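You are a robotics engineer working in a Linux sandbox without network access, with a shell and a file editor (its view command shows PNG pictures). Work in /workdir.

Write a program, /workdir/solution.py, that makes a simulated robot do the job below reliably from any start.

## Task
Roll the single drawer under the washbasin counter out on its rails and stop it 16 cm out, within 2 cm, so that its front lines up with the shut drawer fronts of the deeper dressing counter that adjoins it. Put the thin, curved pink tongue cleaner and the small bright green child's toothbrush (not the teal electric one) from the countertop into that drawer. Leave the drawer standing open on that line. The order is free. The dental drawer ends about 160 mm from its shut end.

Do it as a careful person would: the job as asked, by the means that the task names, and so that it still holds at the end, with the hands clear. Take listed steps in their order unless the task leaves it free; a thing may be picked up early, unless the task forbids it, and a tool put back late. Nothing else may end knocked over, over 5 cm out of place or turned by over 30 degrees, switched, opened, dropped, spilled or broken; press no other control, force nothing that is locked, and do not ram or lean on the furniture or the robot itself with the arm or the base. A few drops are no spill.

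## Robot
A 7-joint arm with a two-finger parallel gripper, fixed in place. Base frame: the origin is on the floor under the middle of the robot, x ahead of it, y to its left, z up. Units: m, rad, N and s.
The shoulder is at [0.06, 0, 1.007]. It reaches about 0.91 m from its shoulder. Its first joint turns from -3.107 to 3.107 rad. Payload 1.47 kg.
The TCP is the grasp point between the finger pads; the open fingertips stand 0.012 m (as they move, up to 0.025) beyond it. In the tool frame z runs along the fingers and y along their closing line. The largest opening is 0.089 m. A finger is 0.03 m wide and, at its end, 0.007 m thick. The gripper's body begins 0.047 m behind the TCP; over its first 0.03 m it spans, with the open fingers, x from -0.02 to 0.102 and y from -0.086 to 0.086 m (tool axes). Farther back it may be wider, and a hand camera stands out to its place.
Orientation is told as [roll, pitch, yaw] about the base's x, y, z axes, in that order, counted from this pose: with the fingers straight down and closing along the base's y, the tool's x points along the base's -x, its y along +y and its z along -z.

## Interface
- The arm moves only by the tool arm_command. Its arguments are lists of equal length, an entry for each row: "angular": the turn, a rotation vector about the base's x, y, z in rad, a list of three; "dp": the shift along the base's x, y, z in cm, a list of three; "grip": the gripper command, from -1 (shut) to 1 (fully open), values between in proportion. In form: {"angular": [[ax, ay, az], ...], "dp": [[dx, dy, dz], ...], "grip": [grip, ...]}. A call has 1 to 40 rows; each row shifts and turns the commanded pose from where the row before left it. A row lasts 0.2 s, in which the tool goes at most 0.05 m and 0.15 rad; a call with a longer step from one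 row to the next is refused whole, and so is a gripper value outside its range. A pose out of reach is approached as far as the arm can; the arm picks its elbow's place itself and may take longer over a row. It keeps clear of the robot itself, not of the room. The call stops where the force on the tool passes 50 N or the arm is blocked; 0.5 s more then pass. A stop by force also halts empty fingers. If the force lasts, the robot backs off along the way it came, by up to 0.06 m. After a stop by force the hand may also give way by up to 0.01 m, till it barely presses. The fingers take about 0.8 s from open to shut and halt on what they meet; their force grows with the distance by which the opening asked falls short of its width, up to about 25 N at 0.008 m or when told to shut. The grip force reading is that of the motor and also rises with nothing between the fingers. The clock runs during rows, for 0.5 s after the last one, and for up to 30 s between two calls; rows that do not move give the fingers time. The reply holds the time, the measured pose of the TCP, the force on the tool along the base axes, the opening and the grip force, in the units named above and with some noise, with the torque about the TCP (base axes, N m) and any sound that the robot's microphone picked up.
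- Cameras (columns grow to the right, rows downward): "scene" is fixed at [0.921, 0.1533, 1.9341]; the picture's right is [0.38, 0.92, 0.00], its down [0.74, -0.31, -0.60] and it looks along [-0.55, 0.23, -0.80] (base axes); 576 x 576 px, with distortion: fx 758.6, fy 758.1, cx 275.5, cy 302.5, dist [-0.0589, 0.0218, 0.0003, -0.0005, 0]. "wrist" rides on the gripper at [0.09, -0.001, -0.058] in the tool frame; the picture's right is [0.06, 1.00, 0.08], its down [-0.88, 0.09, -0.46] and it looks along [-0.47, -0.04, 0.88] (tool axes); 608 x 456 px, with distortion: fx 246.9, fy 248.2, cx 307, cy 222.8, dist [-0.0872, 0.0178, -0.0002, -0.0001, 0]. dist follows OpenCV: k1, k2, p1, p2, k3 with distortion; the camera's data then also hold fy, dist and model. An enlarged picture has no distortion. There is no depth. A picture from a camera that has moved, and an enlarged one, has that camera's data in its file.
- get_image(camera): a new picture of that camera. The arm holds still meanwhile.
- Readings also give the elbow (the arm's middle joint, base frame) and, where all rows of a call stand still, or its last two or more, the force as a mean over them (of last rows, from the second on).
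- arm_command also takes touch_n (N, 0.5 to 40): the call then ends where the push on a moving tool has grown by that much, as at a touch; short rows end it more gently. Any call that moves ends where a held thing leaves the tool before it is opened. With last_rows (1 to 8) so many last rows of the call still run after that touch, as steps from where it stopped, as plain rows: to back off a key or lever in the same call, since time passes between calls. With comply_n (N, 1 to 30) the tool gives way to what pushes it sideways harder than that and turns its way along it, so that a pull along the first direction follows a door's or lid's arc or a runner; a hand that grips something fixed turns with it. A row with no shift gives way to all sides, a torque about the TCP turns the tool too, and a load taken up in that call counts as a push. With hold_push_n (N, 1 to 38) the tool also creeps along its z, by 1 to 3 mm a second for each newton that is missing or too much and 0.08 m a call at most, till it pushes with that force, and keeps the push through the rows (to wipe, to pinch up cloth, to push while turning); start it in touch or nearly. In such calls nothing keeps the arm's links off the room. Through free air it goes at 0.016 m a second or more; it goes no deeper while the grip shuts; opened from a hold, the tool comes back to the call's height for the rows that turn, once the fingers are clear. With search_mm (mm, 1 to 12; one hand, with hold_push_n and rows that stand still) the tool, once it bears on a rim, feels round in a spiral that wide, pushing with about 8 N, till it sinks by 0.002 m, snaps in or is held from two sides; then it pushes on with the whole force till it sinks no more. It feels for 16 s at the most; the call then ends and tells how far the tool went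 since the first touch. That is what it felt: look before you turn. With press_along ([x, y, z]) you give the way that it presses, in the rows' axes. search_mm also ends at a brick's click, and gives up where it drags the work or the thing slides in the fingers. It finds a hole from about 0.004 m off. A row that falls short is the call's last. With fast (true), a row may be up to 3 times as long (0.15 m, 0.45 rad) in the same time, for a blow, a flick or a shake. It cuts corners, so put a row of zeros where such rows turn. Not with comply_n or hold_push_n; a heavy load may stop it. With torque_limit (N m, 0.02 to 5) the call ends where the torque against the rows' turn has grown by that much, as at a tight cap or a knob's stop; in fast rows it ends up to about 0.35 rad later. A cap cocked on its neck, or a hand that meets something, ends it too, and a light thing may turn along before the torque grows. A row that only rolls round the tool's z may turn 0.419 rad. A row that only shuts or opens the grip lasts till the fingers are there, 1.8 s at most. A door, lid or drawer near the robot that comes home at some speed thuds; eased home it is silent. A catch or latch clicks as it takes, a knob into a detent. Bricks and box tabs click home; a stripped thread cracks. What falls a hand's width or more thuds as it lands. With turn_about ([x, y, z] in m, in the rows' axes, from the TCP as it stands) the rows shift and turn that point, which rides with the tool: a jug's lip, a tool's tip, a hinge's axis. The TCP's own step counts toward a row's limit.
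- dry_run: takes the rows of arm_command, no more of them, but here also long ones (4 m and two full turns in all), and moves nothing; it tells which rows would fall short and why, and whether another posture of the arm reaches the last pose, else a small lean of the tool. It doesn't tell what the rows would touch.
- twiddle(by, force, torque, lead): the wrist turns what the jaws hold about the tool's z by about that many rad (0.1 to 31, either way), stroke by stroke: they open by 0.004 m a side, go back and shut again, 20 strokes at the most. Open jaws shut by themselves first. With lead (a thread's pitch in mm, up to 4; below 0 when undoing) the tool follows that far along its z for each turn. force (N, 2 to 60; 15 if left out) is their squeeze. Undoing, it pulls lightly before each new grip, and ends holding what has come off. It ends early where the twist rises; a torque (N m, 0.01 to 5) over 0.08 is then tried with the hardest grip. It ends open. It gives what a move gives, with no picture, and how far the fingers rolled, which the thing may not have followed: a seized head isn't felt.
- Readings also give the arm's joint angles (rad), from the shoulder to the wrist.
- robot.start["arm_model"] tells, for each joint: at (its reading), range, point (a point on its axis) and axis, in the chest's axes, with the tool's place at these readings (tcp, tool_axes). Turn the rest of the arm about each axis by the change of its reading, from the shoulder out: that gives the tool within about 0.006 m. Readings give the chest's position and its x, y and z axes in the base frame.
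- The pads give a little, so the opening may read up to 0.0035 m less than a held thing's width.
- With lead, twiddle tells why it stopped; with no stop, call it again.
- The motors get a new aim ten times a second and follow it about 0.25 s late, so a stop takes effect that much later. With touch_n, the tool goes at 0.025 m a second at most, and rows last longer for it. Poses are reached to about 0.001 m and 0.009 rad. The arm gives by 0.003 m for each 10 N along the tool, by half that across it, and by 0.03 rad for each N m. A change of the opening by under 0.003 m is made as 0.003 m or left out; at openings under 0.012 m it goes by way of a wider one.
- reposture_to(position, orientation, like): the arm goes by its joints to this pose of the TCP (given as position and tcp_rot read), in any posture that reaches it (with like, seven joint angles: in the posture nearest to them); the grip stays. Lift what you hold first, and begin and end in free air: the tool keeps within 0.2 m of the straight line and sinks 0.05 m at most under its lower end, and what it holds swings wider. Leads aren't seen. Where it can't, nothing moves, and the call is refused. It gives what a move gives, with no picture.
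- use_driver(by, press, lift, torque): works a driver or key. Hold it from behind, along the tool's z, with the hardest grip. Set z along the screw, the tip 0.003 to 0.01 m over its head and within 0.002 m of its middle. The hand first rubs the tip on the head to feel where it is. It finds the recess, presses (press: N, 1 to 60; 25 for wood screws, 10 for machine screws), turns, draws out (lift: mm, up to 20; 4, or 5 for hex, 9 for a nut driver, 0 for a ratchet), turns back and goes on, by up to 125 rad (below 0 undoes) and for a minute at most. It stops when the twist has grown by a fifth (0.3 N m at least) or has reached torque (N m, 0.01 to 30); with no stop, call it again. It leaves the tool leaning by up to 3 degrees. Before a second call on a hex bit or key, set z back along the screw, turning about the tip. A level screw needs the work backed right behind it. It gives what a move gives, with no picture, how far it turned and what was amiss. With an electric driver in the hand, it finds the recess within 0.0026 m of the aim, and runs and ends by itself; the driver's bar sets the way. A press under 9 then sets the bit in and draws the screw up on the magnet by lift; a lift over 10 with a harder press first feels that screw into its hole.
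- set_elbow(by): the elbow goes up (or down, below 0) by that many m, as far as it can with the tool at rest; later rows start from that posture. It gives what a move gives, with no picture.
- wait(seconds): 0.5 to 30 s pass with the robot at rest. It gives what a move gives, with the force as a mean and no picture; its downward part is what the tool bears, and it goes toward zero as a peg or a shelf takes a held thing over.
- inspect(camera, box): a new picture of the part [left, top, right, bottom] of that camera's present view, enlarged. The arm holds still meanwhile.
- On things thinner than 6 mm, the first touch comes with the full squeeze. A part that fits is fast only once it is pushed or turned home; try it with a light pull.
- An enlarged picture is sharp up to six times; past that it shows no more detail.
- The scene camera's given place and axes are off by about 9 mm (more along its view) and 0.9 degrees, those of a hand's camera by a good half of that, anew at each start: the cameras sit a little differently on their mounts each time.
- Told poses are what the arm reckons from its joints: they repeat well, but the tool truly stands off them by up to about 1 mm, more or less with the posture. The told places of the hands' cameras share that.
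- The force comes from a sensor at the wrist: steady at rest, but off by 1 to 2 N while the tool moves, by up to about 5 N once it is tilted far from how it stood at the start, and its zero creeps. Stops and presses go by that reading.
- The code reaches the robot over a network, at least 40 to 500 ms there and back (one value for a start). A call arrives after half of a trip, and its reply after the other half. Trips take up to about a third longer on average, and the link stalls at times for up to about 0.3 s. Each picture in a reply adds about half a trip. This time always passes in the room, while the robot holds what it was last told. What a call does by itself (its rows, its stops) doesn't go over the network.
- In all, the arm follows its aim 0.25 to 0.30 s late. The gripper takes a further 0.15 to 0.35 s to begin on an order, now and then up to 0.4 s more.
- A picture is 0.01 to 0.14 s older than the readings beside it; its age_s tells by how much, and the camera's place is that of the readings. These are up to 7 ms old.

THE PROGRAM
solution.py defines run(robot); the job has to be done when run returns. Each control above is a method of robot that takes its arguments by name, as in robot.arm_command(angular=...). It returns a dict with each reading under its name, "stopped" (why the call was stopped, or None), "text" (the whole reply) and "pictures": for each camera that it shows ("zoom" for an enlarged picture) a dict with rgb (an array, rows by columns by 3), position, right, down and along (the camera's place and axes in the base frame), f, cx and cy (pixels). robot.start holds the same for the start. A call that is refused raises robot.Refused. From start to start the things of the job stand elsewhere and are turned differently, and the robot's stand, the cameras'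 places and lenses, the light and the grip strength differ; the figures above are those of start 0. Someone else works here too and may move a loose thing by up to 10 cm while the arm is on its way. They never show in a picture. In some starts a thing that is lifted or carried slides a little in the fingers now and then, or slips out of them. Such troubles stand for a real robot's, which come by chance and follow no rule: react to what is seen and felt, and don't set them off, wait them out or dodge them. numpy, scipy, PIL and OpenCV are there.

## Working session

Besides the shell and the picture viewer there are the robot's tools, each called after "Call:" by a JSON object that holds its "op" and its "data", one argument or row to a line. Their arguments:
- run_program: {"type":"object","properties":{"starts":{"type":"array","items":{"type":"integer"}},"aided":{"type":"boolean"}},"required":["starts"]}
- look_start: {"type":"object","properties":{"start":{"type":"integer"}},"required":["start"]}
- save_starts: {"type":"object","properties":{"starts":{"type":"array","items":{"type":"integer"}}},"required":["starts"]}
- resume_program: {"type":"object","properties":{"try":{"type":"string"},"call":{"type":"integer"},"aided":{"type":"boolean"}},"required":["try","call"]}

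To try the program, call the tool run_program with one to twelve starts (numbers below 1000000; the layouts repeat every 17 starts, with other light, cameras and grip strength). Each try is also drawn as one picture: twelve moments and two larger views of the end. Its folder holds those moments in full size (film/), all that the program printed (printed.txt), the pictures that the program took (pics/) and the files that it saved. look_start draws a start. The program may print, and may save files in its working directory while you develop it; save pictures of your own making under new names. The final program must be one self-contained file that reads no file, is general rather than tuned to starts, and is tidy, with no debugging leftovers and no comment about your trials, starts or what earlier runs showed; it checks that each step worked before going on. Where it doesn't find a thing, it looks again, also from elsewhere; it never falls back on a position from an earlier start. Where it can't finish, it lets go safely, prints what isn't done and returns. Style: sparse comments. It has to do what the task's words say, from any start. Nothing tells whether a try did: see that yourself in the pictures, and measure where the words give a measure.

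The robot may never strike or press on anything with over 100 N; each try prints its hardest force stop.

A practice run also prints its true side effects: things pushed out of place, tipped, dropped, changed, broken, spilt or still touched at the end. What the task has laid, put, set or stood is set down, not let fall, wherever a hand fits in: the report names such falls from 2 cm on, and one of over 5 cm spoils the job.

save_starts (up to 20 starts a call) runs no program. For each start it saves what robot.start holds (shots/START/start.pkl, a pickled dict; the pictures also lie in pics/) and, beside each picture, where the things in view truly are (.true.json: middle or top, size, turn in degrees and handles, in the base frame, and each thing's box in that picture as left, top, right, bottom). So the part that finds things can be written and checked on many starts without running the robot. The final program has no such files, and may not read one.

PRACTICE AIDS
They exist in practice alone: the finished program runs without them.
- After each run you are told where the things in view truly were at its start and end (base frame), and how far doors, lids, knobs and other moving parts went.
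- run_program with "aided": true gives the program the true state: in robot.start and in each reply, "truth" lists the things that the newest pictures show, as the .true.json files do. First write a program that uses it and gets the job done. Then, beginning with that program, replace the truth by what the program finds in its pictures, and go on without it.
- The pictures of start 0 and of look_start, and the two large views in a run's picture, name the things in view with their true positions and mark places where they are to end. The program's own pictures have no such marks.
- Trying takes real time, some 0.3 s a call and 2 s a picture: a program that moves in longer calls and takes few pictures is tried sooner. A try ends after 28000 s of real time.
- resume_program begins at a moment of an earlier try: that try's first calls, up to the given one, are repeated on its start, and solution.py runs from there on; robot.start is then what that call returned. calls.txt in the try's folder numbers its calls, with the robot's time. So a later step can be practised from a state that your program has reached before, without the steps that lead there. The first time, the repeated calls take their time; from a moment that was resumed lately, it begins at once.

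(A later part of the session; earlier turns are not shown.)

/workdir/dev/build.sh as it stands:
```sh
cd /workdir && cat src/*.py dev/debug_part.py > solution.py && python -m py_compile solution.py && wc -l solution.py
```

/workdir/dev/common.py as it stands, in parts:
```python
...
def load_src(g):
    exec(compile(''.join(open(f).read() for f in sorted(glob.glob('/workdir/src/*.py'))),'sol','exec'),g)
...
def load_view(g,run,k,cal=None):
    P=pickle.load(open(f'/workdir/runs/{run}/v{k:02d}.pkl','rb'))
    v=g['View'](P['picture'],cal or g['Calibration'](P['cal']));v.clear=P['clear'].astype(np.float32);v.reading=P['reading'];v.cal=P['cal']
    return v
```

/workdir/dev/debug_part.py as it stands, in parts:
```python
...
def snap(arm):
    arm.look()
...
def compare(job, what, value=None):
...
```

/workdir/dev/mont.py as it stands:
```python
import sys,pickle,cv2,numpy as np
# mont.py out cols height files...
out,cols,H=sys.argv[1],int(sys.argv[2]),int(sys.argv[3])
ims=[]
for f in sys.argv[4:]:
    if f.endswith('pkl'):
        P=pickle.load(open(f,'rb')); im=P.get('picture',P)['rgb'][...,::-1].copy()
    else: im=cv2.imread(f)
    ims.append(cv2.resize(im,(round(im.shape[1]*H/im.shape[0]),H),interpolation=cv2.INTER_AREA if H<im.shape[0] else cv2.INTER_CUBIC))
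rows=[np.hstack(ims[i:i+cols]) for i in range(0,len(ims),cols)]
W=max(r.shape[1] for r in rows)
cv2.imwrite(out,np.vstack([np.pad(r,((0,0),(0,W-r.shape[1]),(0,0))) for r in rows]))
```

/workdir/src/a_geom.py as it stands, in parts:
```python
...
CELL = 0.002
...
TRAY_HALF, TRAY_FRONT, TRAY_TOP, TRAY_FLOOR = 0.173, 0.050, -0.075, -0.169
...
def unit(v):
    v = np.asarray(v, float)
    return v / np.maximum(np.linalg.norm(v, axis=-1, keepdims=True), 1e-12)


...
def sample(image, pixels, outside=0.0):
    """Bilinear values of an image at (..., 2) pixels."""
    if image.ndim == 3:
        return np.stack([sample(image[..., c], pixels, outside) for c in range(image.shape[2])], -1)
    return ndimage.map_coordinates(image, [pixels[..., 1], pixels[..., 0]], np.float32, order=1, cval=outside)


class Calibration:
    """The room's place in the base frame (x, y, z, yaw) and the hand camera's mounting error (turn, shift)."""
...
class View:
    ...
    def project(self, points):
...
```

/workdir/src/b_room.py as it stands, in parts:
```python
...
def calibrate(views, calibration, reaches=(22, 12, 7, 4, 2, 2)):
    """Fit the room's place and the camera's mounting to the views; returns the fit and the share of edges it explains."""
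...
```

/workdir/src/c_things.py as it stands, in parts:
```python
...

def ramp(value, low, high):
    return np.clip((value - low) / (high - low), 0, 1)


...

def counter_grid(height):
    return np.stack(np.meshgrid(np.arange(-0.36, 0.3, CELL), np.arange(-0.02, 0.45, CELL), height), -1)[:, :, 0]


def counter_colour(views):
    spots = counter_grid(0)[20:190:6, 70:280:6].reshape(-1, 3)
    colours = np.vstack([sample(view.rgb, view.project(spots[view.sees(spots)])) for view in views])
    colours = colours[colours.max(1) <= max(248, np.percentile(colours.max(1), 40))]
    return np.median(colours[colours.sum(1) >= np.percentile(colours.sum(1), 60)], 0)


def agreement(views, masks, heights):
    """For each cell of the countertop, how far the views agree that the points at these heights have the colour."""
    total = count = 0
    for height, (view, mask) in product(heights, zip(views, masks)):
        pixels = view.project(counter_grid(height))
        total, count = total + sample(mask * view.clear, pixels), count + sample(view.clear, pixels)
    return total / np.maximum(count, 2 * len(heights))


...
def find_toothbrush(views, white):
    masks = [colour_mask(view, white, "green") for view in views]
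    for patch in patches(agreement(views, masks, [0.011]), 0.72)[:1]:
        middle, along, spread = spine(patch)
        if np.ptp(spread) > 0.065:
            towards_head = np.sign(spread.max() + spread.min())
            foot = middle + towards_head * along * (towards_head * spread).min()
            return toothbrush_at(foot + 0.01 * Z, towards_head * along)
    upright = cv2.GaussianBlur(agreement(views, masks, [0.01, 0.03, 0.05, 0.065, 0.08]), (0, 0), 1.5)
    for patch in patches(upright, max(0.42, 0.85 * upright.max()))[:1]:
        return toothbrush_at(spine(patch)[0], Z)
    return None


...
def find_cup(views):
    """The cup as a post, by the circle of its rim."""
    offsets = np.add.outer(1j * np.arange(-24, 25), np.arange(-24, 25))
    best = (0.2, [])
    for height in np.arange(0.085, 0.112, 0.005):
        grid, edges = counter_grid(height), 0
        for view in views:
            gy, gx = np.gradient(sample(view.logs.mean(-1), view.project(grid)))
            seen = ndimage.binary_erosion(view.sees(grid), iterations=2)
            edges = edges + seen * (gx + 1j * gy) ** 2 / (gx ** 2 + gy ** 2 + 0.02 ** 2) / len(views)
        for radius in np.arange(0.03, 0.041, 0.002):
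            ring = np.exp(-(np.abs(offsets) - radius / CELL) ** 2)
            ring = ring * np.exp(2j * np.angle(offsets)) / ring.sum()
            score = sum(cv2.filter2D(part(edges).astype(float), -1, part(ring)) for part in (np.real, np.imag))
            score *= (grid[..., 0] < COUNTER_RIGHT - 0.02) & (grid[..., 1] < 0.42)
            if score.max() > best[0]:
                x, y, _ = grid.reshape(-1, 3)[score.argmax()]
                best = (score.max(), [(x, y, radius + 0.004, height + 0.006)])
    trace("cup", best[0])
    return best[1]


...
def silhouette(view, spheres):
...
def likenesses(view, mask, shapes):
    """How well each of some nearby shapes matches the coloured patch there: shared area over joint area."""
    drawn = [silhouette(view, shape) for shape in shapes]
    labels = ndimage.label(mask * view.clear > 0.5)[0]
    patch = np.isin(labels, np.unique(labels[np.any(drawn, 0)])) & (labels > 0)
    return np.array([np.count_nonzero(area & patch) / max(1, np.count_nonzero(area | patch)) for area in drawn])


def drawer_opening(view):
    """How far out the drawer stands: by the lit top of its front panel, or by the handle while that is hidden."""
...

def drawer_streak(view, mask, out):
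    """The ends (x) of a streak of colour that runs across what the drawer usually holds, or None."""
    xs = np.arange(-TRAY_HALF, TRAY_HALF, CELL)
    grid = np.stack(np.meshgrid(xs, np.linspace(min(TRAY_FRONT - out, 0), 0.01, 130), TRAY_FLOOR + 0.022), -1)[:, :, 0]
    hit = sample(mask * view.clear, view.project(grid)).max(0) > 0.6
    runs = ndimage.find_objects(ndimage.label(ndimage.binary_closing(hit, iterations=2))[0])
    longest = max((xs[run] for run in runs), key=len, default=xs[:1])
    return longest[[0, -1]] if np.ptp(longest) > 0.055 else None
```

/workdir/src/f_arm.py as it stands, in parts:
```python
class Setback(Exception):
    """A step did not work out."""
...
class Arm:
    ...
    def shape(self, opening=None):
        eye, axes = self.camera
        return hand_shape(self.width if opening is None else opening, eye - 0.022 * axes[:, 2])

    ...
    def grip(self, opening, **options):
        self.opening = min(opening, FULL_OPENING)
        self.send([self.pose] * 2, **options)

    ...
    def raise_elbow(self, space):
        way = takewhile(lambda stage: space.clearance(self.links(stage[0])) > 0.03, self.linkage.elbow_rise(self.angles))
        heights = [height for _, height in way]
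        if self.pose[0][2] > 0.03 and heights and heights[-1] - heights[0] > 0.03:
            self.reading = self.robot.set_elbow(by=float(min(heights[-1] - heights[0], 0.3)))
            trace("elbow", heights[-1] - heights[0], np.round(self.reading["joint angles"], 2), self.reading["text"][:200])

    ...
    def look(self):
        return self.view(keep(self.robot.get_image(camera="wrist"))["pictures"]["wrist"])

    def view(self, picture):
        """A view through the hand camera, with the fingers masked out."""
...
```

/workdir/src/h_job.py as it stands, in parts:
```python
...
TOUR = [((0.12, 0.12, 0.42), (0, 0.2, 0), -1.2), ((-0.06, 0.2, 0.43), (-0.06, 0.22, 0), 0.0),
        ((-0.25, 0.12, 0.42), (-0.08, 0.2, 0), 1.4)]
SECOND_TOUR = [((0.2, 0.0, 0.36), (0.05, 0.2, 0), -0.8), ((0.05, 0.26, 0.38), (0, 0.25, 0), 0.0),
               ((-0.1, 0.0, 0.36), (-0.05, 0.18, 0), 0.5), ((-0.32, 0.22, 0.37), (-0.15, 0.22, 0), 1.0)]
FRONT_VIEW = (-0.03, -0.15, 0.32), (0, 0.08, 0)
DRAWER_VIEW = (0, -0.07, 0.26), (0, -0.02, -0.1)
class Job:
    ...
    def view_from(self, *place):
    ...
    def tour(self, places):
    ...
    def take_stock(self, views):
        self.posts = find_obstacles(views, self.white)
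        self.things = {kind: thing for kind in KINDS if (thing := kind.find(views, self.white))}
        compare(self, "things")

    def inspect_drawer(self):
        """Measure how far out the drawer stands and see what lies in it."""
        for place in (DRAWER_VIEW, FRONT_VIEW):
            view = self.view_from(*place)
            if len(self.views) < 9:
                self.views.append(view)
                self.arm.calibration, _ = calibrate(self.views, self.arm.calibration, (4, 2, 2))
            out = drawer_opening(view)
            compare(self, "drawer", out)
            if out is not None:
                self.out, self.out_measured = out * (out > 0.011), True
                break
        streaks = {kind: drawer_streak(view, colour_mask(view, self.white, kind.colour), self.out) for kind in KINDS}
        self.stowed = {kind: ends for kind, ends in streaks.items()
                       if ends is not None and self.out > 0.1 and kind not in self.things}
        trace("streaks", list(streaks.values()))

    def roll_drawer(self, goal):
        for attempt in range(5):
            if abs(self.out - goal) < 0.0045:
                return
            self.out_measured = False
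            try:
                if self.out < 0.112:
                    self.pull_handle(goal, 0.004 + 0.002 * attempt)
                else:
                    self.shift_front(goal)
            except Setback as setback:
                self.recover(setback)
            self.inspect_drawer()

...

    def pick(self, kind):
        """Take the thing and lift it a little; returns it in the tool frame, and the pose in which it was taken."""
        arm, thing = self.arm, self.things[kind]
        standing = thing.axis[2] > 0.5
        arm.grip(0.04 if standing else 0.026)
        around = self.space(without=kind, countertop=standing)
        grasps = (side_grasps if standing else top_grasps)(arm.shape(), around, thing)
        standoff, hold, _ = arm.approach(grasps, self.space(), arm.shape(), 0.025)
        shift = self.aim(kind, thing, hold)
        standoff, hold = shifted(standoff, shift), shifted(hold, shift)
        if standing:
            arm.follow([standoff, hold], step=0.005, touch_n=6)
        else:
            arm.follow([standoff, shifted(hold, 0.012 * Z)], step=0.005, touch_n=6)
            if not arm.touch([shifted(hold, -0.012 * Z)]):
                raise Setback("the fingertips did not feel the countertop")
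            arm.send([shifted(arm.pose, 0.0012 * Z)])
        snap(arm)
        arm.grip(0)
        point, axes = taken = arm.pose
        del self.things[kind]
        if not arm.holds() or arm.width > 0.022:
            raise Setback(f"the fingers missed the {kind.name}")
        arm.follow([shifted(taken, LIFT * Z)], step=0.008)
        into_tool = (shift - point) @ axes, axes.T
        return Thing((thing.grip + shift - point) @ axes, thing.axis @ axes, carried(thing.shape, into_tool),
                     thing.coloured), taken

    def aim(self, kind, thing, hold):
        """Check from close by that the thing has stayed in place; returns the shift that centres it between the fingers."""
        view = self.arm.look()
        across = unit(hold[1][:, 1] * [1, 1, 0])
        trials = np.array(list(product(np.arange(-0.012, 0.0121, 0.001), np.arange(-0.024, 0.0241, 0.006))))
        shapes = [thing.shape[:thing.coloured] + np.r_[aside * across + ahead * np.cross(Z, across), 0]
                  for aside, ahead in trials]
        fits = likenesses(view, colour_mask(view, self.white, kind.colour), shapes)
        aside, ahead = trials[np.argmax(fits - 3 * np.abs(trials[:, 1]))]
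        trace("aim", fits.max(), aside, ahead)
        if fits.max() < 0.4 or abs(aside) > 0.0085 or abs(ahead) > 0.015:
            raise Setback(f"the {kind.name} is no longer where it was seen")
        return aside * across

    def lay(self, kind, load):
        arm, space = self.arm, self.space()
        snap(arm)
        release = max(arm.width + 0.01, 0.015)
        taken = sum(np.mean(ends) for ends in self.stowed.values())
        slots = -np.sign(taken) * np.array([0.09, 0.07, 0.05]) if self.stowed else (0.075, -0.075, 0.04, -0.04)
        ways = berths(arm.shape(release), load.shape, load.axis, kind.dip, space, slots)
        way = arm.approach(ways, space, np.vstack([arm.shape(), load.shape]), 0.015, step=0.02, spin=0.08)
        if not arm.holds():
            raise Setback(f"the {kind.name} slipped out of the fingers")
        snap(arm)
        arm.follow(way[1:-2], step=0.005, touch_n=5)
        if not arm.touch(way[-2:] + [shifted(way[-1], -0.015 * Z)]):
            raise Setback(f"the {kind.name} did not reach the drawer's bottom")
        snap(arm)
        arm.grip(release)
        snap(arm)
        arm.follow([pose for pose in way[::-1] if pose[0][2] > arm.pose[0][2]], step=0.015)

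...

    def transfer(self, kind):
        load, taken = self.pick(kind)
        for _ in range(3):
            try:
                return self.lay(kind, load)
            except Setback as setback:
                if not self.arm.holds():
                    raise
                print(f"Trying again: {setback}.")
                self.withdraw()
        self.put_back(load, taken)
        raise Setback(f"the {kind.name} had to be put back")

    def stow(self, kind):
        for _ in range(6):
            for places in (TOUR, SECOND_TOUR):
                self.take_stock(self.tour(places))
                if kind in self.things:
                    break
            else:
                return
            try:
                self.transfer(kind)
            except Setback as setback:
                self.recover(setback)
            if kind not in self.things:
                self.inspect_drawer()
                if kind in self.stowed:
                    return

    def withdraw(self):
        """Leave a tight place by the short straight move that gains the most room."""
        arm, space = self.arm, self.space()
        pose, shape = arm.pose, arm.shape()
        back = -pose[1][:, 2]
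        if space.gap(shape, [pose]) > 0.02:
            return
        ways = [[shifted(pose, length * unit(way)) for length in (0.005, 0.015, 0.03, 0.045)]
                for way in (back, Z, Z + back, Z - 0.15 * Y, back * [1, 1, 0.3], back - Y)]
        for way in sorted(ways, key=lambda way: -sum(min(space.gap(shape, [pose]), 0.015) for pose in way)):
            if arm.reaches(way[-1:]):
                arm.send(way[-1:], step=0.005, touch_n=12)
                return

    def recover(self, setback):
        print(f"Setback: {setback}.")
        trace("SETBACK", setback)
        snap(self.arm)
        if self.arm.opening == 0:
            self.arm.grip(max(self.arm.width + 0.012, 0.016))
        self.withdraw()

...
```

```bash
cd /workdir && python dev/mont.py my/a.png 4 330 runs/011_start0/v{15,16,25,26,27,28}.pkl runs/011_start13/v12.pkl runs/011_start5/v{07,25,26,27,29}.pkl; for r in 0 5; do awk '/^picture (14|15|24|25|26)$/{n=4} n>0{print; n--}' runs/011_start$r/trace.txt | sed 's/q \[[^]]*\]//' | cut -c1-190; done
```

```text
picture 14
move t=121 [-0.042 -0.058 -0.082] off 1.8  F [ 0. -0. -0.] 0.0096  
move t=128 [-0.043 -0.05  -0.123] off 25.5  F [-0. -0.  1.] 0.0096 stopped in row 32: the force on the tool changed by as much as was asked; the commanded pose now lies on the row's line, as
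picture 15
move t=131 [-0.043 -0.05  -0.123] off 0.0  F [ 0. -0.  0.] 0.0198  
picture 16
move t=135 [-0.042 -0.062  0.063] off 1.6  F [ 0. -0. -0.] 0.0198  
picture 24
move t=187 [ 0.096 -0.064 -0.087] off 1.2  F [ 0. -1.  0.] 0.0045  
move t=193 [ 0.096 -0.055 -0.118] off 34.9  F [-0. -1.  1.] 0.0045 stopped in row 24: the force on the tool changed by as much as was asked; the commanded pose now lies on the row's line, as
picture 25
move t=195 [ 0.097 -0.055 -0.117] off 1.3  F [1. 0. 3.] 0.0147  
picture 26
move t=199 [ 0.096 -0.07   0.058] off 1.2  F [ 0. -1.  1.] 0.0147  
move t=201 [ 0.096 -0.07   0.058] off 0.6  F [ 0. -1.  0.] 0.0883  
dry 1 every row is in reach
picture 14
dry 16 every row is in reach
approach 0.7621 12 8
move t=129 [-0.041 -0.069  0.062] off 2.4  F [-0.  1. -0.] 0.0105  
picture 15
move t=136 [-0.042 -0.061 -0.084] off 0.4  F [-0.  0. -0.] 0.0105  
move t=142 [-0.041 -0.052 -0.117] off 32.4  F [-0.  0.  0.] 0.0105 stopped in row 25: the force on the tool changed by as much as was asked; the commanded pose now lies on the row's line, as
picture 16
picture 24
dry 10 every row is in reach
approach 0.2231 18 2
move t=189 [ 0.1   -0.077  0.063] off 1.9  F [-0.  0.  0.] 0.0043  
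picture 25
move t=196 [ 0.098 -0.066 -0.085] off 1.3  F [-0. -0.  0.] 0.0043  
move t=202 [ 0.099 -0.06  -0.116] off 34.1  F [-0.  0.  1.] 0.0043 stopped in row 24: the force on the tool changed by as much as was asked; the commanded pose now lies on the row's line, as
picture 26
move t=204 [ 0.098 -0.061 -0.115] off 1.1  F [-0. -0.  0.] 0.0149  
picture 27
move t=208 [ 0.098 -0.076  0.062] off 0.8  F [-0.  0.  0.] 0.0149  
```

View /workdir/my/a.png

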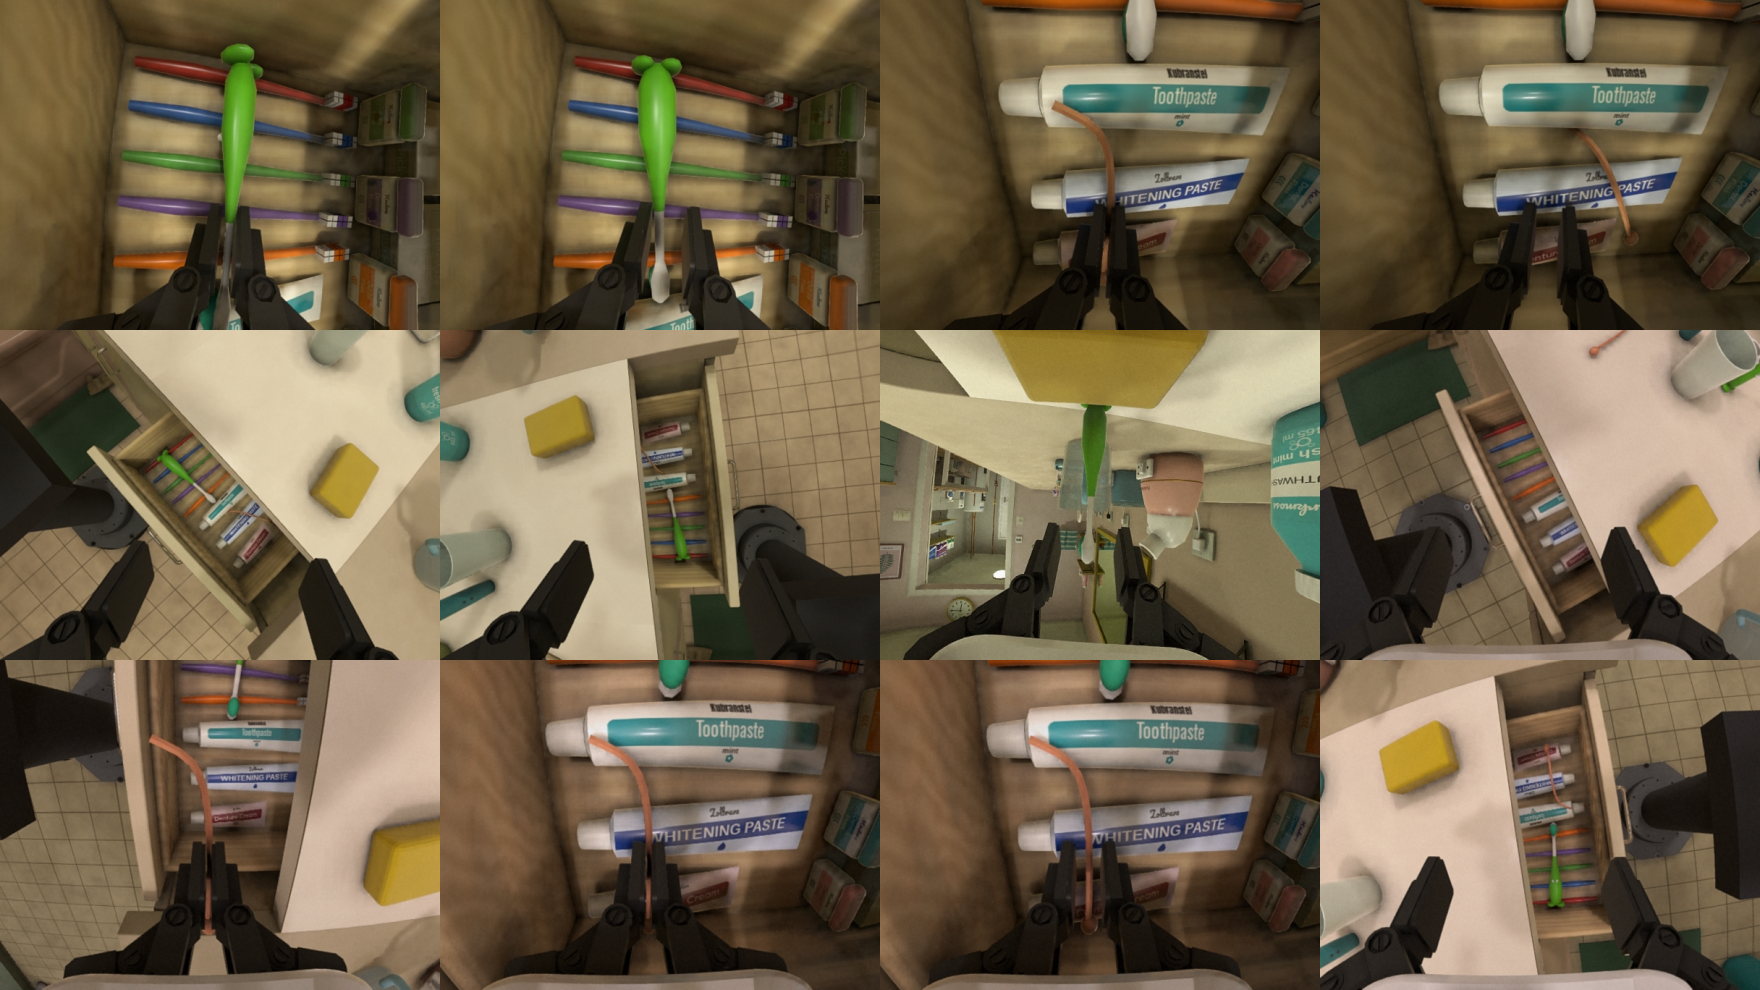

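```bash
cd /workdir && python - <<'E'
s=open('src/c_things.py').read()
a=s.index('def ramp');b=s.index('def counter_grid')
s=s[:a]+'''def colour_score(view, white, colour):
    """How strongly each pixel has the colour (0: not, from 1: fully), given the colour of the countertop."""
    red, green, blue = np.log(cv2.GaussianBlur(view.rgb, (0, 0), 0.6) * (white[1] / white) + 8).transpose(2, 0, 1)
    red, blue = red - green, blue - green
    tests = {"green": [(red, -0.17, -0.3), (blue, -0.3, -0.5)],
             "teal": [(red, -0.2, -0.35), (blue, -0.2, -0.1)],
             "yellow": [(red, -0.08, 0.0), (blue, -0.35, -0.55)],
             "pink": [(red + 0.4 * np.minimum(blue, -0.08), 0.03, 0.11)]}[colour]
    return np.min([(value - none) / (full - none) for value, none, full in tests], 0)


def colour_mask(view, white, colour):
    return np.clip(colour_score(view, white, colour), 0, 1) * view.clear


'''+s[b:]
s=s.replace("sample(mask * view.clear, pixels)","sample(mask, pixels)").replace("ndimage.label(mask * view.clear > 0.5)","ndimage.label(mask > 0.5)")
s=s.replace('''def agreement(views, masks, heights):''','''def agreement(views, white, colour, heights):''')
s=s.replace('''    for height, (view, mask) in product(heights, zip(views, masks)):
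        pixels = view.project(counter_grid(height))
        total, count = total + sample(mask, pixels), count + sample(view.clear, pixels)
''','''    for view in views:
        mask = colour_mask(view, white, colour)
        for height in heights:
            pixels = view.project(counter_grid(height))
            total, count = total + sample(mask, pixels), count + sample(view.clear, pixels)
''')
s=s.replace('''    masks = [colour_mask(view, white, "green") for view in views]
''','').replace("agreement(views, masks,",'agreement(views, white, "green",')
import re
s=re.sub(r'\[colour_mask\(view, white, ("\w+")\) for view in views\]',r'white, \1',s)
a=s.index('def drawer_streak')
s=s[:a]+'''def drawer_streak(view, white, colour, out):
    """The ends (x) of a streak of the colour that runs across the things that the drawer held before, or None."""
    xs, ys = np.arange(-TRAY_HALF, TRAY_HALF, CELL), np.arange(TRAY_FRONT - out - 0.01, 0.06, 0.001)
    pixels = view.project(np.stack(np.meshgrid(xs, ys, TRAY_FLOOR + 0.022), -1)[:, :, 0])
    score = sample(colour_score(view, white, colour), pixels)
    streaks = np.minimum(score, score - ndimage.grey_opening(score, (41 if colour == "green" else 13, 1)))
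    labels, _ = ndimage.label(ndimage.binary_dilation(streaks * sample(view.clear, pixels) > 0.55, np.ones((3, 7))))
    longest = max((xs[columns] for _, columns in ndimage.find_objects(labels)), key=len, default=xs[:1])
    trace("streak", colour, np.ptp(longest))
    return longest[[0, -1]] if np.ptp(longest) > 0.07 else None
'''
open('src/c_things.py','w').write(s)
E
cat > dev/t_streak.py <<'E'
from common import *
load_src(globals())
def trace(*a): global last;last=a[-1]
for run in sys.argv[1:]:
    w=counter_colour([load_view(globals(),run,k,Calibration(load_view(globals(),run,7).cal)) for k in range(2,6)]);o=[]
    for k in range(7,len(glob.glob(f'runs/{run}/v*.pkl'))+1):
        v=load_view(globals(),run,k)
        if v.eye[1]<-.02 and abs(v.eye[0])<.2:
            r=[]
            for c in('green','pink'): drawer_streak(v,w,c,.175);r.append(round(last*1e3))
            o.append(f"{k}{'LMH'[int(v.eye[2]>0)+int(v.eye[2]>.2)]}:{r[0]},{r[1]}")
    print(run,*o)
E
python dev/t_streak.py 011_start0 011_start5 011_start13
```

```text
011_start0 7H:12,32 14M:180,26 15L:126,48 16L:114,48 17H:112,32 24M:18,40 25L:0,66 26L:0,102 27H:112,112 28H:112,78
011_start5 7H:12,48 8H:12,38 15M:178,108 16L:128,86 17L:112,98 18H:110,38 25M:16,124 26L:0,126 27L:0,152 28H:110,150 29H:112,146
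011_start13 7H:12,90 8H:12,42 45M:12,128 46L:0,74 47L:0,80 48H:12,128 49H:12,166
```

```bash
cd /workdir && cat > dev/t.py <<'E'
from common import *
load_src(globals())
rows=[]
for run,k in (('011_start5',17),('011_start5',27),('011_start0',26),('011_start0',27),('011_start13',47),('011_start13',48)):
    w=counter_colour([load_view(globals(),run,j,Calibration(load_view(globals(),run,7).cal)) for j in range(2,6)]);v=load_view(globals(),run,k)
    xs, ys = np.arange(-TRAY_HALF, TRAY_HALF, .001), np.arange(TRAY_FRONT - .175 - 0.01, 0.06, 0.001)
    px = v.project(np.stack(np.meshgrid(xs, ys, TRAY_FLOOR + 0.022), -1)[:, :, 0])
    s=sample(colour_score(v,w,'pink'),px);t=np.minimum(s,s-ndimage.grey_opening(s,(13,1)))*sample(v.clear,px)
    g=lambda a:cv2.applyColorMap(np.clip(a*85,0,255).astype(np.uint8),cv2.COLORMAP_JET)
    rows.append(np.hstack([np.clip(sample(v.rgb,px)[...,::-1]*1.5,0,255).astype(np.uint8),g(s),g(t)])[::-1])
cv2.imwrite('my/a.png',np.vstack(rows))
E
python dev/t.py
```

```text
(no output)
```

View /workdir/my/a.png

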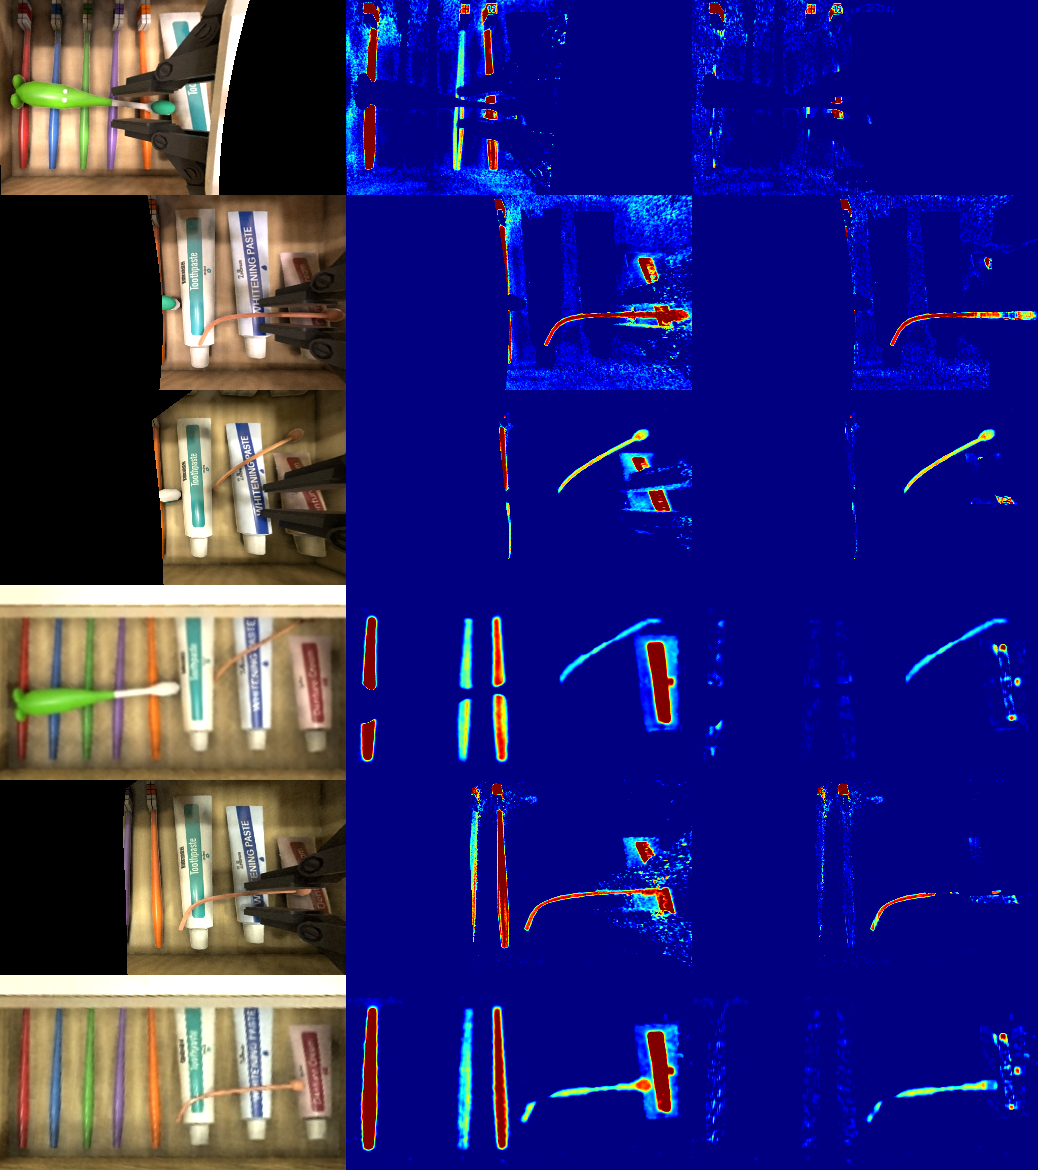

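```bash
cd /workdir && python - <<'E'
s=open('src/c_things.py').read()
s=s.replace('''    xs, ys = np.arange(-TRAY_HALF, TRAY_HALF, CELL), np.arange(TRAY_FRONT - out - 0.01, 0.06, 0.001)''','''    xs, ys = np.arange(-TRAY_HALF, TRAY_HALF, 0.001), np.arange(TRAY_FRONT - out, 0.06, 0.001)''')
s=s.replace('''    score = sample(colour_score(view, white, colour), pixels)
''','''    score = ndimage.gaussian_filter(sample(colour_score(view, white, colour), pixels), (0.8, 2))
''').replace("np.ones((3, 7))","np.ones((3, 11))")
open('src/c_things.py','w').write(s)

s=open('src/h_job.py').read()
a=s.index('    def inspect_drawer');b=s.index('    def roll_drawer')
s=s[:a]+'''    def measure_drawer(self):
        for place in (DRAWER_VIEW, FRONT_VIEW):
            view = self.view_from(*place)
            if len(self.views) < 7:
                self.views.append(view)
                self.arm.calibration, _ = calibrate(self.views, self.arm.calibration, (4, 2, 2))
            out = drawer_opening(view)
            compare(self, "drawer", out)
            if out is not None:
                self.out, self.out_measured = out if out > 0.011 else 0.0, True
                return

    def seen_in_drawer(self, kind):
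        ends = drawer_streak(self.arm.look(), self.white, kind.colour, self.out)
        if ends is not None:
            self.stowed[kind] = ends
        return ends is not None

'''+s[b:]
s=s.replace("self.inspect_drawer()","self.measure_drawer()")
a=s.index('    def stow(');b=s.index('    def withdraw')
s=s[:a]+'''    def stow(self, kind):
        for attempt in range(7):
            earlier = self.things.get(kind)
            self.take_stock(self.tour(TOUR))
            if kind not in self.things:
                self.take_stock(self.tour(SECOND_TOUR))
            if kind not in self.things:
                self.measure_drawer()
                self.seen_in_drawer(kind)
                return
            unmoved = earlier and np.linalg.norm(earlier.grip - self.things[kind].grip) < 0.006
            try:
                self.transfer(kind, trusted=attempt > 0 and unmoved)
                self.measure_drawer()
            except Setback as setback:
                self.recover(setback)
            if kind in self.stowed:
                return

'''+s[b:]
s=s.replace("def transfer(self, kind):\n        load, taken = self.pick(kind)","def transfer(self, kind, trusted):\n        load, taken = self.pick(kind, trusted)")
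s=s.replace("def pick(self, kind):","def pick(self, kind, trusted):").replace("self.aim(kind, thing, hold)","self.aim(kind, hold, trusted)")
a=s.index('    def aim(');b=s.index('    def lay(')
s=s[:a]+'''    def aim(self, kind, hold, trusted):
        """Check from close by that the thing has stayed in place; returns the shift that centres it between the fingers.

        A trusted place has just been seen twice over, so there a poor match means that the thing is partly hidden.
        """
        view, thing = self.arm.look(), self.things[kind]
        across = unit(hold[1][:, 1] * [1, 1, 0])
        asides, aheads = np.linspace(-0.012, 0.012, 25), np.linspace(-0.04, 0.04, 11)
        shapes = [thing.shape[:thing.coloured] + np.r_[aside * across + ahead * np.cross(Z, across), 0]
                  for aside, ahead in product(asides, aheads)]
        fits = likenesses(view, colour_mask(view, self.white, kind.colour), shapes).reshape(len(asides), -1)
        near = fits[:, np.abs(aheads) < 0.01].max(1)
        trace("aim", fits.max(), near.max(), asides[near.argmax()], aheads[fits.max(0).argmax()])
        if near.max() < (0.25 if trusted else max(0.42, 0.82 * fits.max())) or abs(asides[near.argmax()]) > 0.0085:
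            raise Setback(f"the {kind.name} is no longer where it was seen")
        return asides[near.argmax()] * across

'''+s[b:]
s=s.replace('''        arm.grip(release)
        snap(arm)
''','''        arm.grip(release)
        self.seen_in_drawer(kind)
''')
open('src/h_job.py','w').write(s)
s=open('src/c_things.py').read()
s=s.replace('''    drawn = [silhouette(view, shape) for shape in shapes]
    labels = ndimage.label(mask > 0.5)[0]
    patch = np.isin(labels, np.unique(labels[np.any(drawn, 0)])) & (labels > 0)
    return np.array([np.count_nonzero(area & patch) / max(1, np.count_nonzero(area | patch)) for area in drawn])
''','''    drawn = [np.flatnonzero(silhouette(view, shape)) for shape in shapes]
    labels = ndimage.label(mask > 0.5)[0].ravel()
    patch = np.isin(labels, np.unique(labels[np.concatenate(drawn)])) & (labels > 0)
    shared = np.array([patch[pixels].sum() for pixels in drawn])
    return shared / np.maximum(patch.sum() + [len(pixels) for pixels in drawn] - shared, 1)
''')
open('src/c_things.py','w').write(s)
s=open('src/f_arm.py').read()
s=s.replace(', self.reading["text"][:200])',')')
open('src/f_arm.py','w').write(s)
E
python dev/t_streak.py 011_start0 011_start5 011_start13; bash dev/build.sh
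```

```text
011_start0 7H:0,27 14M:180,26 15L:125,48 16L:113,47 17H:110,27 24M:18,43 25L:0,65 26L:0,100 27H:111,109 28H:111,77
011_start5 7H:0,48 8H:0,30 15M:178,28 16L:127,48 17L:110,50 18H:110,27 25M:13,123 26L:0,73 27L:0,151 28H:110,119 29H:110,145
011_start13 7H:0,34 8H:0,30 45M:0,130 46L:0,70 47L:0,75 48H:0,111 49H:0,120
1327 solution.py
```

Call:
{"op": "run_program", "data": {
  "starts": [1,3,11,30,33,12],
  "aided": true
}}

```text
start 1: the program ran to its end; ended at 50 s after 27 calls; force stops 0; side effects: the hand isn't clear of dental drawer; picture: runs/012_start1/film.png
truly, at the start (base frame, m): dental drawer middle [0.596, 0.361, 0.658], slid to 0.0 (shut 0.0, open 0.374); tongue cleaner middle [0.452, 0.476, 0.803], turned 168.0 degrees; child toothbrush middle [0.72, 0.409, 0.88], turned -53.0 degrees; toothbrush head middle [0.578, 0.547, 0.981], turned -45.0 degrees; teal toothbrush button middle [0.568, 0.538, 0.913], slid to -0.0 (shut 0.0, open 0.002); rinsing cup middle [0.617, 0.394, 0.842], turned -77.0 degrees; sponge middle [0.619, 0.222, 0.813]
truly, at the end (base frame, m): dental drawer middle [0.47, 0.237, 0.658], slid to 0.1767 (shut 0.0, open 0.374); tongue cleaner middle [0.452, 0.476, 0.803], turned 168.0 degrees; child toothbrush middle [0.72, 0.409, 0.88], turned -53.0 degrees; toothpaste tube middle [0.452, 0.186, 0.642], turned -44.0 degrees; whitening paste tube middle [0.497, 0.145, 0.641], turned -45.0 degrees; toothbrush middle [0.42, 0.218, 0.637], turned -43.0 degrees; toothbrush middle [0.396, 0.242, 0.637], turned -48.0 degrees; toothbrush middle [0.373, 0.265, 0.637], turned -47.0 degrees; toothbrush middle [0.35, 0.29, 0.637], turned -48.0 degrees; toothbrush middle [0.326, 0.313, 0.637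], turned -47.0 degrees; sponge middle [0.619, 0.222, 0.813]; narrow cupboard door middle [0.467, 0.251, 0.352], turned to 0.0 degrees (shut 0.0, open 105.0)
truly, parts that move: dental drawer slides from 0 (shut) to 374 (open) mm: 0 at the start, 0 to 176.7 on the way, 176.7 at the end; teal toothbrush button slides from 0 (shut) to 2 (open) mm: -0 at the start, -0 to -0 on the way, -0 at the end; green hand soap pump slides from 0 (shut) to 13 (open) mm: -0 at the start, -0 to -0 on the way, -0 at the end; outlet test button slides from 0 (shut) to 2 (open) mm: -0 at the start, -0 to -0 on the way, -0 at the end; outlet reset button slides from 0 (shut) to 2 (open) mm: -0 at the start, -0 to -0 on the way, -0 at the end; narrow cupboard door turns from 0 (shut) to 105 (open) degrees: 0 at the start, 0 to 0 on the way, 0 at the end
Setback: the arm finds no clear way.
Not done: the child's toothbrush is not seen in the drawer; the tongue cleaner is not seen in the drawer; the drawer is not seen to stand 16 cm out.

start 3: the program ran to its end; ended at 215 s after 126 calls; force stops 0; side effects: none; picture: runs/012_start3/film.png
truly, at the start (base frame, m): dental drawer middle [0.37, 0.638, 0.653], slid to 0.0 (shut 0.0, open 0.374); tongue cleaner middle [0.195, 0.62, 0.797], turned -110.0 degrees; child toothbrush middle [0.491, 0.713, 0.875], turned -140.0 degrees; rinsing cup middle [0.318, 0.673, 0.842], turned 17.0 degrees; sponge middle [0.479, 0.548, 0.808]; toothbrush head middle [0.234, 0.767, 0.976], turned -4.0 degrees
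truly, at the end (base frame, m): dental drawer middle [0.358, 0.475, 0.653], slid to 0.1632 (shut 0.0, open 0.374); tongue cleaner middle [0.264, 0.41, 0.638], turned 124.0 degrees; dental drawer inside top [0.362, 0.535, 0.623], turned -4.0 degrees; child toothbrush middle [0.427, 0.439, 0.644], turned 23.0 degrees; sponge middle [0.479, 0.548, 0.808]; rinsing cup middle [0.318, 0.673, 0.842], turned 17.0 degrees; toothbrush middle [0.299, 0.431, 0.632], turned -7.0 degrees; toothbrush middle [0.332, 0.428, 0.632], turned -2.0 degrees; toothpaste tube middle [0.377, 0.425, 0.637], turned -3.0 degrees; toothbrush middle [0.266, 0.433, 0.632], turned -6.0 degrees; toothbrush middle [0.232, 0.436, 0.632], turned -7.0 degrees; whitening paste tube middle [0.428, 0.399, 0.637], turned -9.0 degrees; toothbrush middle [0.199, 0.438, 0.632], turned -6.0 degrees; denture cream tube middle [0.495, 0.395, 0.637], turned -4.0 degrees; toothbrush head middle [0.234, 0.767, 0.976], turned -4.0 degrees; electric toothbrush middle [0.234, 0.767, 0.865], turned -4.0 degrees
truly, parts that move: dental drawer slides from 0 (shut) to 374 (open) mm: 0 at the start, 0 to 177 on the way, 163.2 at the end; green hand soap pump slides from 0 (shut) to 13 (open) mm: -0 at the start, -0 to -0 on the way, -0 at the end; teal toothbrush button slides from 0 (shut) to 2 (open) mm: -0 at the start, -0 to -0 on the way, -0 at the end; outlet test button slides from 0 (shut) to 2 (open) mm: -0 at the start, -0 to -0 on the way, -0 at the end; narrow cupboard door turns from 0 (shut) to 105 (open) degrees: 0 at the start, 0 to 0 on the way, 0 at the end; facial steamer switch turns from -11 (shut) to 11 (open) degrees: -11 at the start, -11 to -11 on the way, -11 at the end; cotton drawer slides from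 0 (shut) to 425 (open) mm: 0 at the start, 0 to 0 on the way, 0 at the end; sixth floss lid turns from 0 (shut) to 120 (open) degrees: -0 at the start, -0 to -0 on the way, -0 at the end
Done: both things lie in the drawer, 16.4 cm out.

start 11: the program ran to its end; ended at 204 s after 111 calls; force stops 0; side effects: none; picture: runs/012_start11/film.png
truly, at the start (base frame, m): dental drawer middle [0.703, 0.284, 0.652], slid to 0.0 (shut 0.0, open 0.374); tongue cleaner middle [0.572, 0.414, 0.797], turned 161.0 degrees; child toothbrush middle [0.799, 0.151, 0.874], turned -114.0 degrees
truly, at the end (base frame, m): dental drawer middle [0.578, 0.184, 0.652], slid to 0.1599 (shut 0.0, open 0.374); tongue cleaner middle [0.655, 0.108, 0.626], turned -154.0 degrees; dental drawer inside top [0.625, 0.222, 0.622], turned -51.0 degrees; child toothbrush middle [0.481, 0.204, 0.64], turned -141.0 degrees; sponge middle [0.711, 0.143, 0.807]; rinsing cup middle [0.689, 0.387, 0.839], turned -2.0 degrees; toothpaste tube middle [0.554, 0.136, 0.636], turned -50.0 degrees; toothbrush middle [0.526, 0.171, 0.631], turned -49.0 degrees; toothbrush middle [0.502, 0.197, 0.631], turned -54.0 degrees; toothbrush middle [0.485, 0.223, 0.631], turned -53.0 degrees; toothbrush middle [0.463, 0.249, 0.631], turned -54.0 degrees; whitening paste tube middle [0.59, 0.087, 0.637], turned -51.0 degrees; dental floss box middle [0.588, 0.282, 0.641], turned -48.0 degrees; dental floss box middle [0.634, 0.224, 0.641], turned -48.0 degrees; toothbrush middle [0.439, 0.275, 0.631], turned -53.0 degrees; dental floss box middle [0.543, 0.339, 0.641], turned -55.0 degrees
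truly, parts that move: dental drawer slides from 0 (shut) to 374 (open) mm: 0 at the start, 0 to 175.9 on the way, 159.9 at the end; green hand soap pump slides from 0 (shut) to 13 (open) mm: -0 at the start, -0 to -0 on the way, -0 at the end; teal toothbrush button slides from 0 (shut) to 2 (open) mm: -0 at the start, -0 to -0 on the way, -0 at the end; outlet test button slides from 0 (shut) to 2 (open) mm: -0 at the start, -0 to -0 on the way, -0 at the end; outlet reset button slides from 0 (shut) to 2 (open) mm: -0 at the start, -0 to -0 on the way, -0 at the end; narrow cupboard door turns from 0 (shut) to 105 (open) degrees: 0 at the start, 0 to 0 on the way, 0 at the end; facial steamer switch turns from -11 (shut) to 11 (open) degrees: -11 at the start, -11 to -11 on the way, -11 at the end; right basin cupboard door turns from 0 (shut) to 105 (open) degrees: 0 at the start, 0 to 0 on the way, 0 at the end
Done: both things lie in the drawer, 16.1 cm out.

start 30: the program ran to its end; ended at 331 s after 174 calls; force stops 0; side effects: none; picture: runs/012_start30/film.png
truly, at the start (base frame, m): dental drawer middle [0.555, 0.514, 0.662], slid to 0.0 (shut 0.0, open 0.374); tongue cleaner middle [0.403, 0.619, 0.807], turned 172.0 degrees; child toothbrush middle [0.655, 0.341, 0.884], turned 37.0 degrees
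truly, at the end (base frame, m): dental drawer middle [0.449, 0.393, 0.662], slid to 0.1613 (shut 0.0, open 0.374); tongue cleaner middle [0.481, 0.288, 0.641], turned 112.0 degrees; child toothbrush middle [0.34, 0.393, 0.651], turned 50.0 degrees; sponge middle [0.588, 0.377, 0.817]; toothpaste tube middle [0.435, 0.34, 0.646], turned -39.0 degrees; whitening paste tube middle [0.478, 0.299, 0.646], turned -40.0 degrees; rinsing cup middle [0.528, 0.562, 0.845], turned -100.0 degrees; toothbrush middle [0.4, 0.371, 0.641], turned -39.0 degrees; denture cream tube middle [0.511, 0.245, 0.646], turned -41.0 degrees; toothbrush middle [0.375, 0.393, 0.641], turned -44.0 degrees; toothbrush middle [0.35, 0.414, 0.641], turned -43.0 degrees; toothbrush middle [0.325, 0.437, 0.641], turned -43.0 degrees; toothbrush middle [0.299, 0.459, 0.641], turned -43.0 degrees; measuring jug middle [0.77, 0.267, 0.861], turned 149.0 degrees; toothbrush head middle [0.523, 0.699, 0.986], turned -41.0 degrees; electric toothbrush middle [0.523, 0.699, 0.874], turned -41.0 degrees
truly, parts that move: dental drawer slides from 0 (shut) to 374 (open) mm: 0 at the start, 0 to 174.5 on the way, 161.3 at the end; green hand soap pump slides from 0 (shut) to 13 (open) mm: -0 at the start, -0 to -0 on the way, -0 at the end; teal toothbrush button slides from 0 (shut) to 2 (open) mm: -0 at the start, -0 to -0 on the way, -0 at the end; narrow cupboard door turns from 0 (shut) to 105 (open) degrees: 0 at the start, 0 to 0 on the way, 0 at the end; facial steamer switch turns from -11 (shut) to 11 (open) degrees: -11 at the start, -11 to -11 on the way, -11 at the end; cotton drawer slides from 0 (shut) to 425 (open) mm: 0 at the start, 0 to 0 on the way, 0 at the end; right basin cupboard door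 turns from 0 (shut) to 105 (open) degrees: 0 at the start, 0 to 0 on the way, 0 at the end; fourth floss lid turns from 0 (shut) to 120 (open) degrees: -0 at the start, -0 to -0 on the way, -0 at the end
Setback: the arm did not get through (stopped in row 4: the held thing left the tool; the commanded pose is now the measured one).
Done: both things lie in the drawer, 16.2 cm out.

start 33: the program ran to its end; ended at 240 s after 158 calls; force stops 0; side effects: none; picture: runs/012_start33/film.png
truly, at the start (base frame, m): dental drawer middle [0.359, 0.623, 0.651], slid to 0.0 (shut 0.0, open 0.374); tongue cleaner middle [0.225, 0.749, 0.797], turned 163.0 degrees; child toothbrush middle [0.493, 0.625, 0.874], turned -140.0 degrees; sponge middle [0.371, 0.482, 0.807]
truly, at the end (base frame, m): dental drawer middle [0.236, 0.519, 0.651], slid to 0.1614 (shut 0.0, open 0.374); tongue cleaner middle [0.106, 0.526, 0.636], turned -102.0 degrees; child toothbrush middle [0.24, 0.425, 0.655], turned 41.0 degrees; sponge middle [0.371, 0.482, 0.807]; toothpaste tube middle [0.214, 0.47, 0.637], turned -48.0 degrees; whitening paste tube middle [0.256, 0.426, 0.636], turned -49.0 degrees; denture cream tube middle [0.276, 0.364, 0.636], turned -49.0 degrees; rinsing cup middle [0.399, 0.655, 0.841], turned -54.0 degrees; toothbrush middle [0.185, 0.504, 0.63], turned -47.0 degrees; toothbrush middle [0.163, 0.53, 0.63], turned -52.0 degrees; toothbrush middle [0.142, 0.555, 0.63], turned -51.0 degrees; toothbrush middle [0.12, 0.581, 0.63], turned -52.0 degrees; measuring jug middle [0.534, 0.346, 0.851], turned 140.0 degrees; toothbrush middle [0.098, 0.606, 0.63], turned -51.0 degrees; teal toothbrush button middle [0.345, 0.801,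 0.907], slid to -0.0 (shut 0.0, open 0.002); toothbrush head middle [0.356, 0.81, 0.975], turned -50.0 degrees
truly, parts that move: dental drawer slides from 0 (shut) to 374 (open) mm: 0 at the start, 0 to 175.4 on the way, 161.4 at the end; teal toothbrush button slides from 0 (shut) to 2 (open) mm: -0 at the start, -0 to -0 on the way, -0 at the end; green hand soap pump slides from 0 (shut) to 13 (open) mm: -0 at the start, -0 to -0 on the way, -0 at the end; outlet test button slides from 0 (shut) to 2 (open) mm: -0 at the start, -0 to -0 on the way, -0 at the end; outlet reset button slides from 0 (shut) to 2 (open) mm: -0 at the start, -0 to -0 on the way, -0 at the end; narrow cupboard door turns from 0 (shut) to 105 (open) degrees: 0 at the start, 0 to 0 on the way, 0 at the end; facial steamer switch turns from -11 (shut) to 11 (open) degrees: -11 at the start, -11 to -11 on the way, -11 at the end; fifth floss lid turns from 0 (shut) to 120 (open) degrees: -0 at the start, -0 to -0 on the way, -0 at the end
Done: both things lie in the drawer, 16.1 cm out.

start 12: the program ran to its end; ended at 216 s after 110 calls; force stops 0; side effects: none; picture: runs/012_start12/film.png
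truly, at the start (base frame, m): dental drawer middle [0.485, 0.578, 0.656], slid to 0.0 (shut 0.0, open 0.374); tongue cleaner middle [0.3, 0.575, 0.802], turned -153.0 degrees; child toothbrush middle [0.397, 0.724, 0.878], turned -169.0 degrees
truly, at the end (base frame, m): dental drawer middle [0.469, 0.418, 0.656], slid to 0.1605 (shut 0.0, open 0.374); tongue cleaner middle [0.557, 0.386, 0.631], turned 125.0 degrees; child toothbrush middle [0.374, 0.354, 0.645], turned 83.0 degrees; sponge middle [0.591, 0.485, 0.812]; rinsing cup middle [0.448, 0.604, 0.846], turned -42.0 degrees; toothpaste tube middle [0.487, 0.368, 0.642], turned -4.0 degrees; toothbrush middle [0.408, 0.376, 0.635], turned -8.0 degrees; toothbrush middle [0.442, 0.372, 0.635], turned -4.0 degrees; toothbrush middle [0.376, 0.379, 0.635], turned -7.0 degrees; toothbrush middle [0.342, 0.382, 0.635], turned -8.0 degrees; whitening paste tube middle [0.547, 0.359, 0.641], turned -5.0 degrees; toothbrush middle [0.309, 0.386, 0.635], turned -7.0 degrees; denture cream tube middle [0.605, 0.335, 0.641], turned -5.0 degrees; teal toothbrush button middle [0.309, 0.728, 0.911], slid to -0.0 (shut 0.0, open 0.002); toothbrush head middle [0.306, 0.741, 0.98], turned 11.0 degrees; electric toothbrush middle [0.306, 0.741, 0.868], turned 11.0 degrees
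truly, parts that move: dental drawer slides from 0 (shut) to 374 (open) mm: 0 at the start, 0 to 174.4 on the way, 160.5 at the end; teal toothbrush button slides from 0 (shut) to 2 (open) mm: -0 at the start, -0 to -0 on the way, -0 at the end; green hand soap pump slides from 0 (shut) to 13 (open) mm: -0 at the start, -0 to -0 on the way, -0 at the end; outlet test button slides from 0 (shut) to 2 (open) mm: -0 at the start, -0 to -0 on the way, -0 at the end; outlet reset button slides from 0 (shut) to 2 (open) mm: -0 at the start, -0 to -0 on the way, -0 at the end; narrow cupboard door turns from 0 (shut) to 105 (open) degrees: 0 at the start, 0 to 0 on the way, 0 at the end; right basin cupboard door turns from 0 (shut) to 105 (open) degrees: 0 at the start, 0 to 0 on the way, 0 at the end; fourth floss lid turns from 0 (shut) to 120 (open) degrees: -0 at the start, -0 to -0 on the way, -0 at the end
Done: both things lie in the drawer, 16.1 cm out.
```

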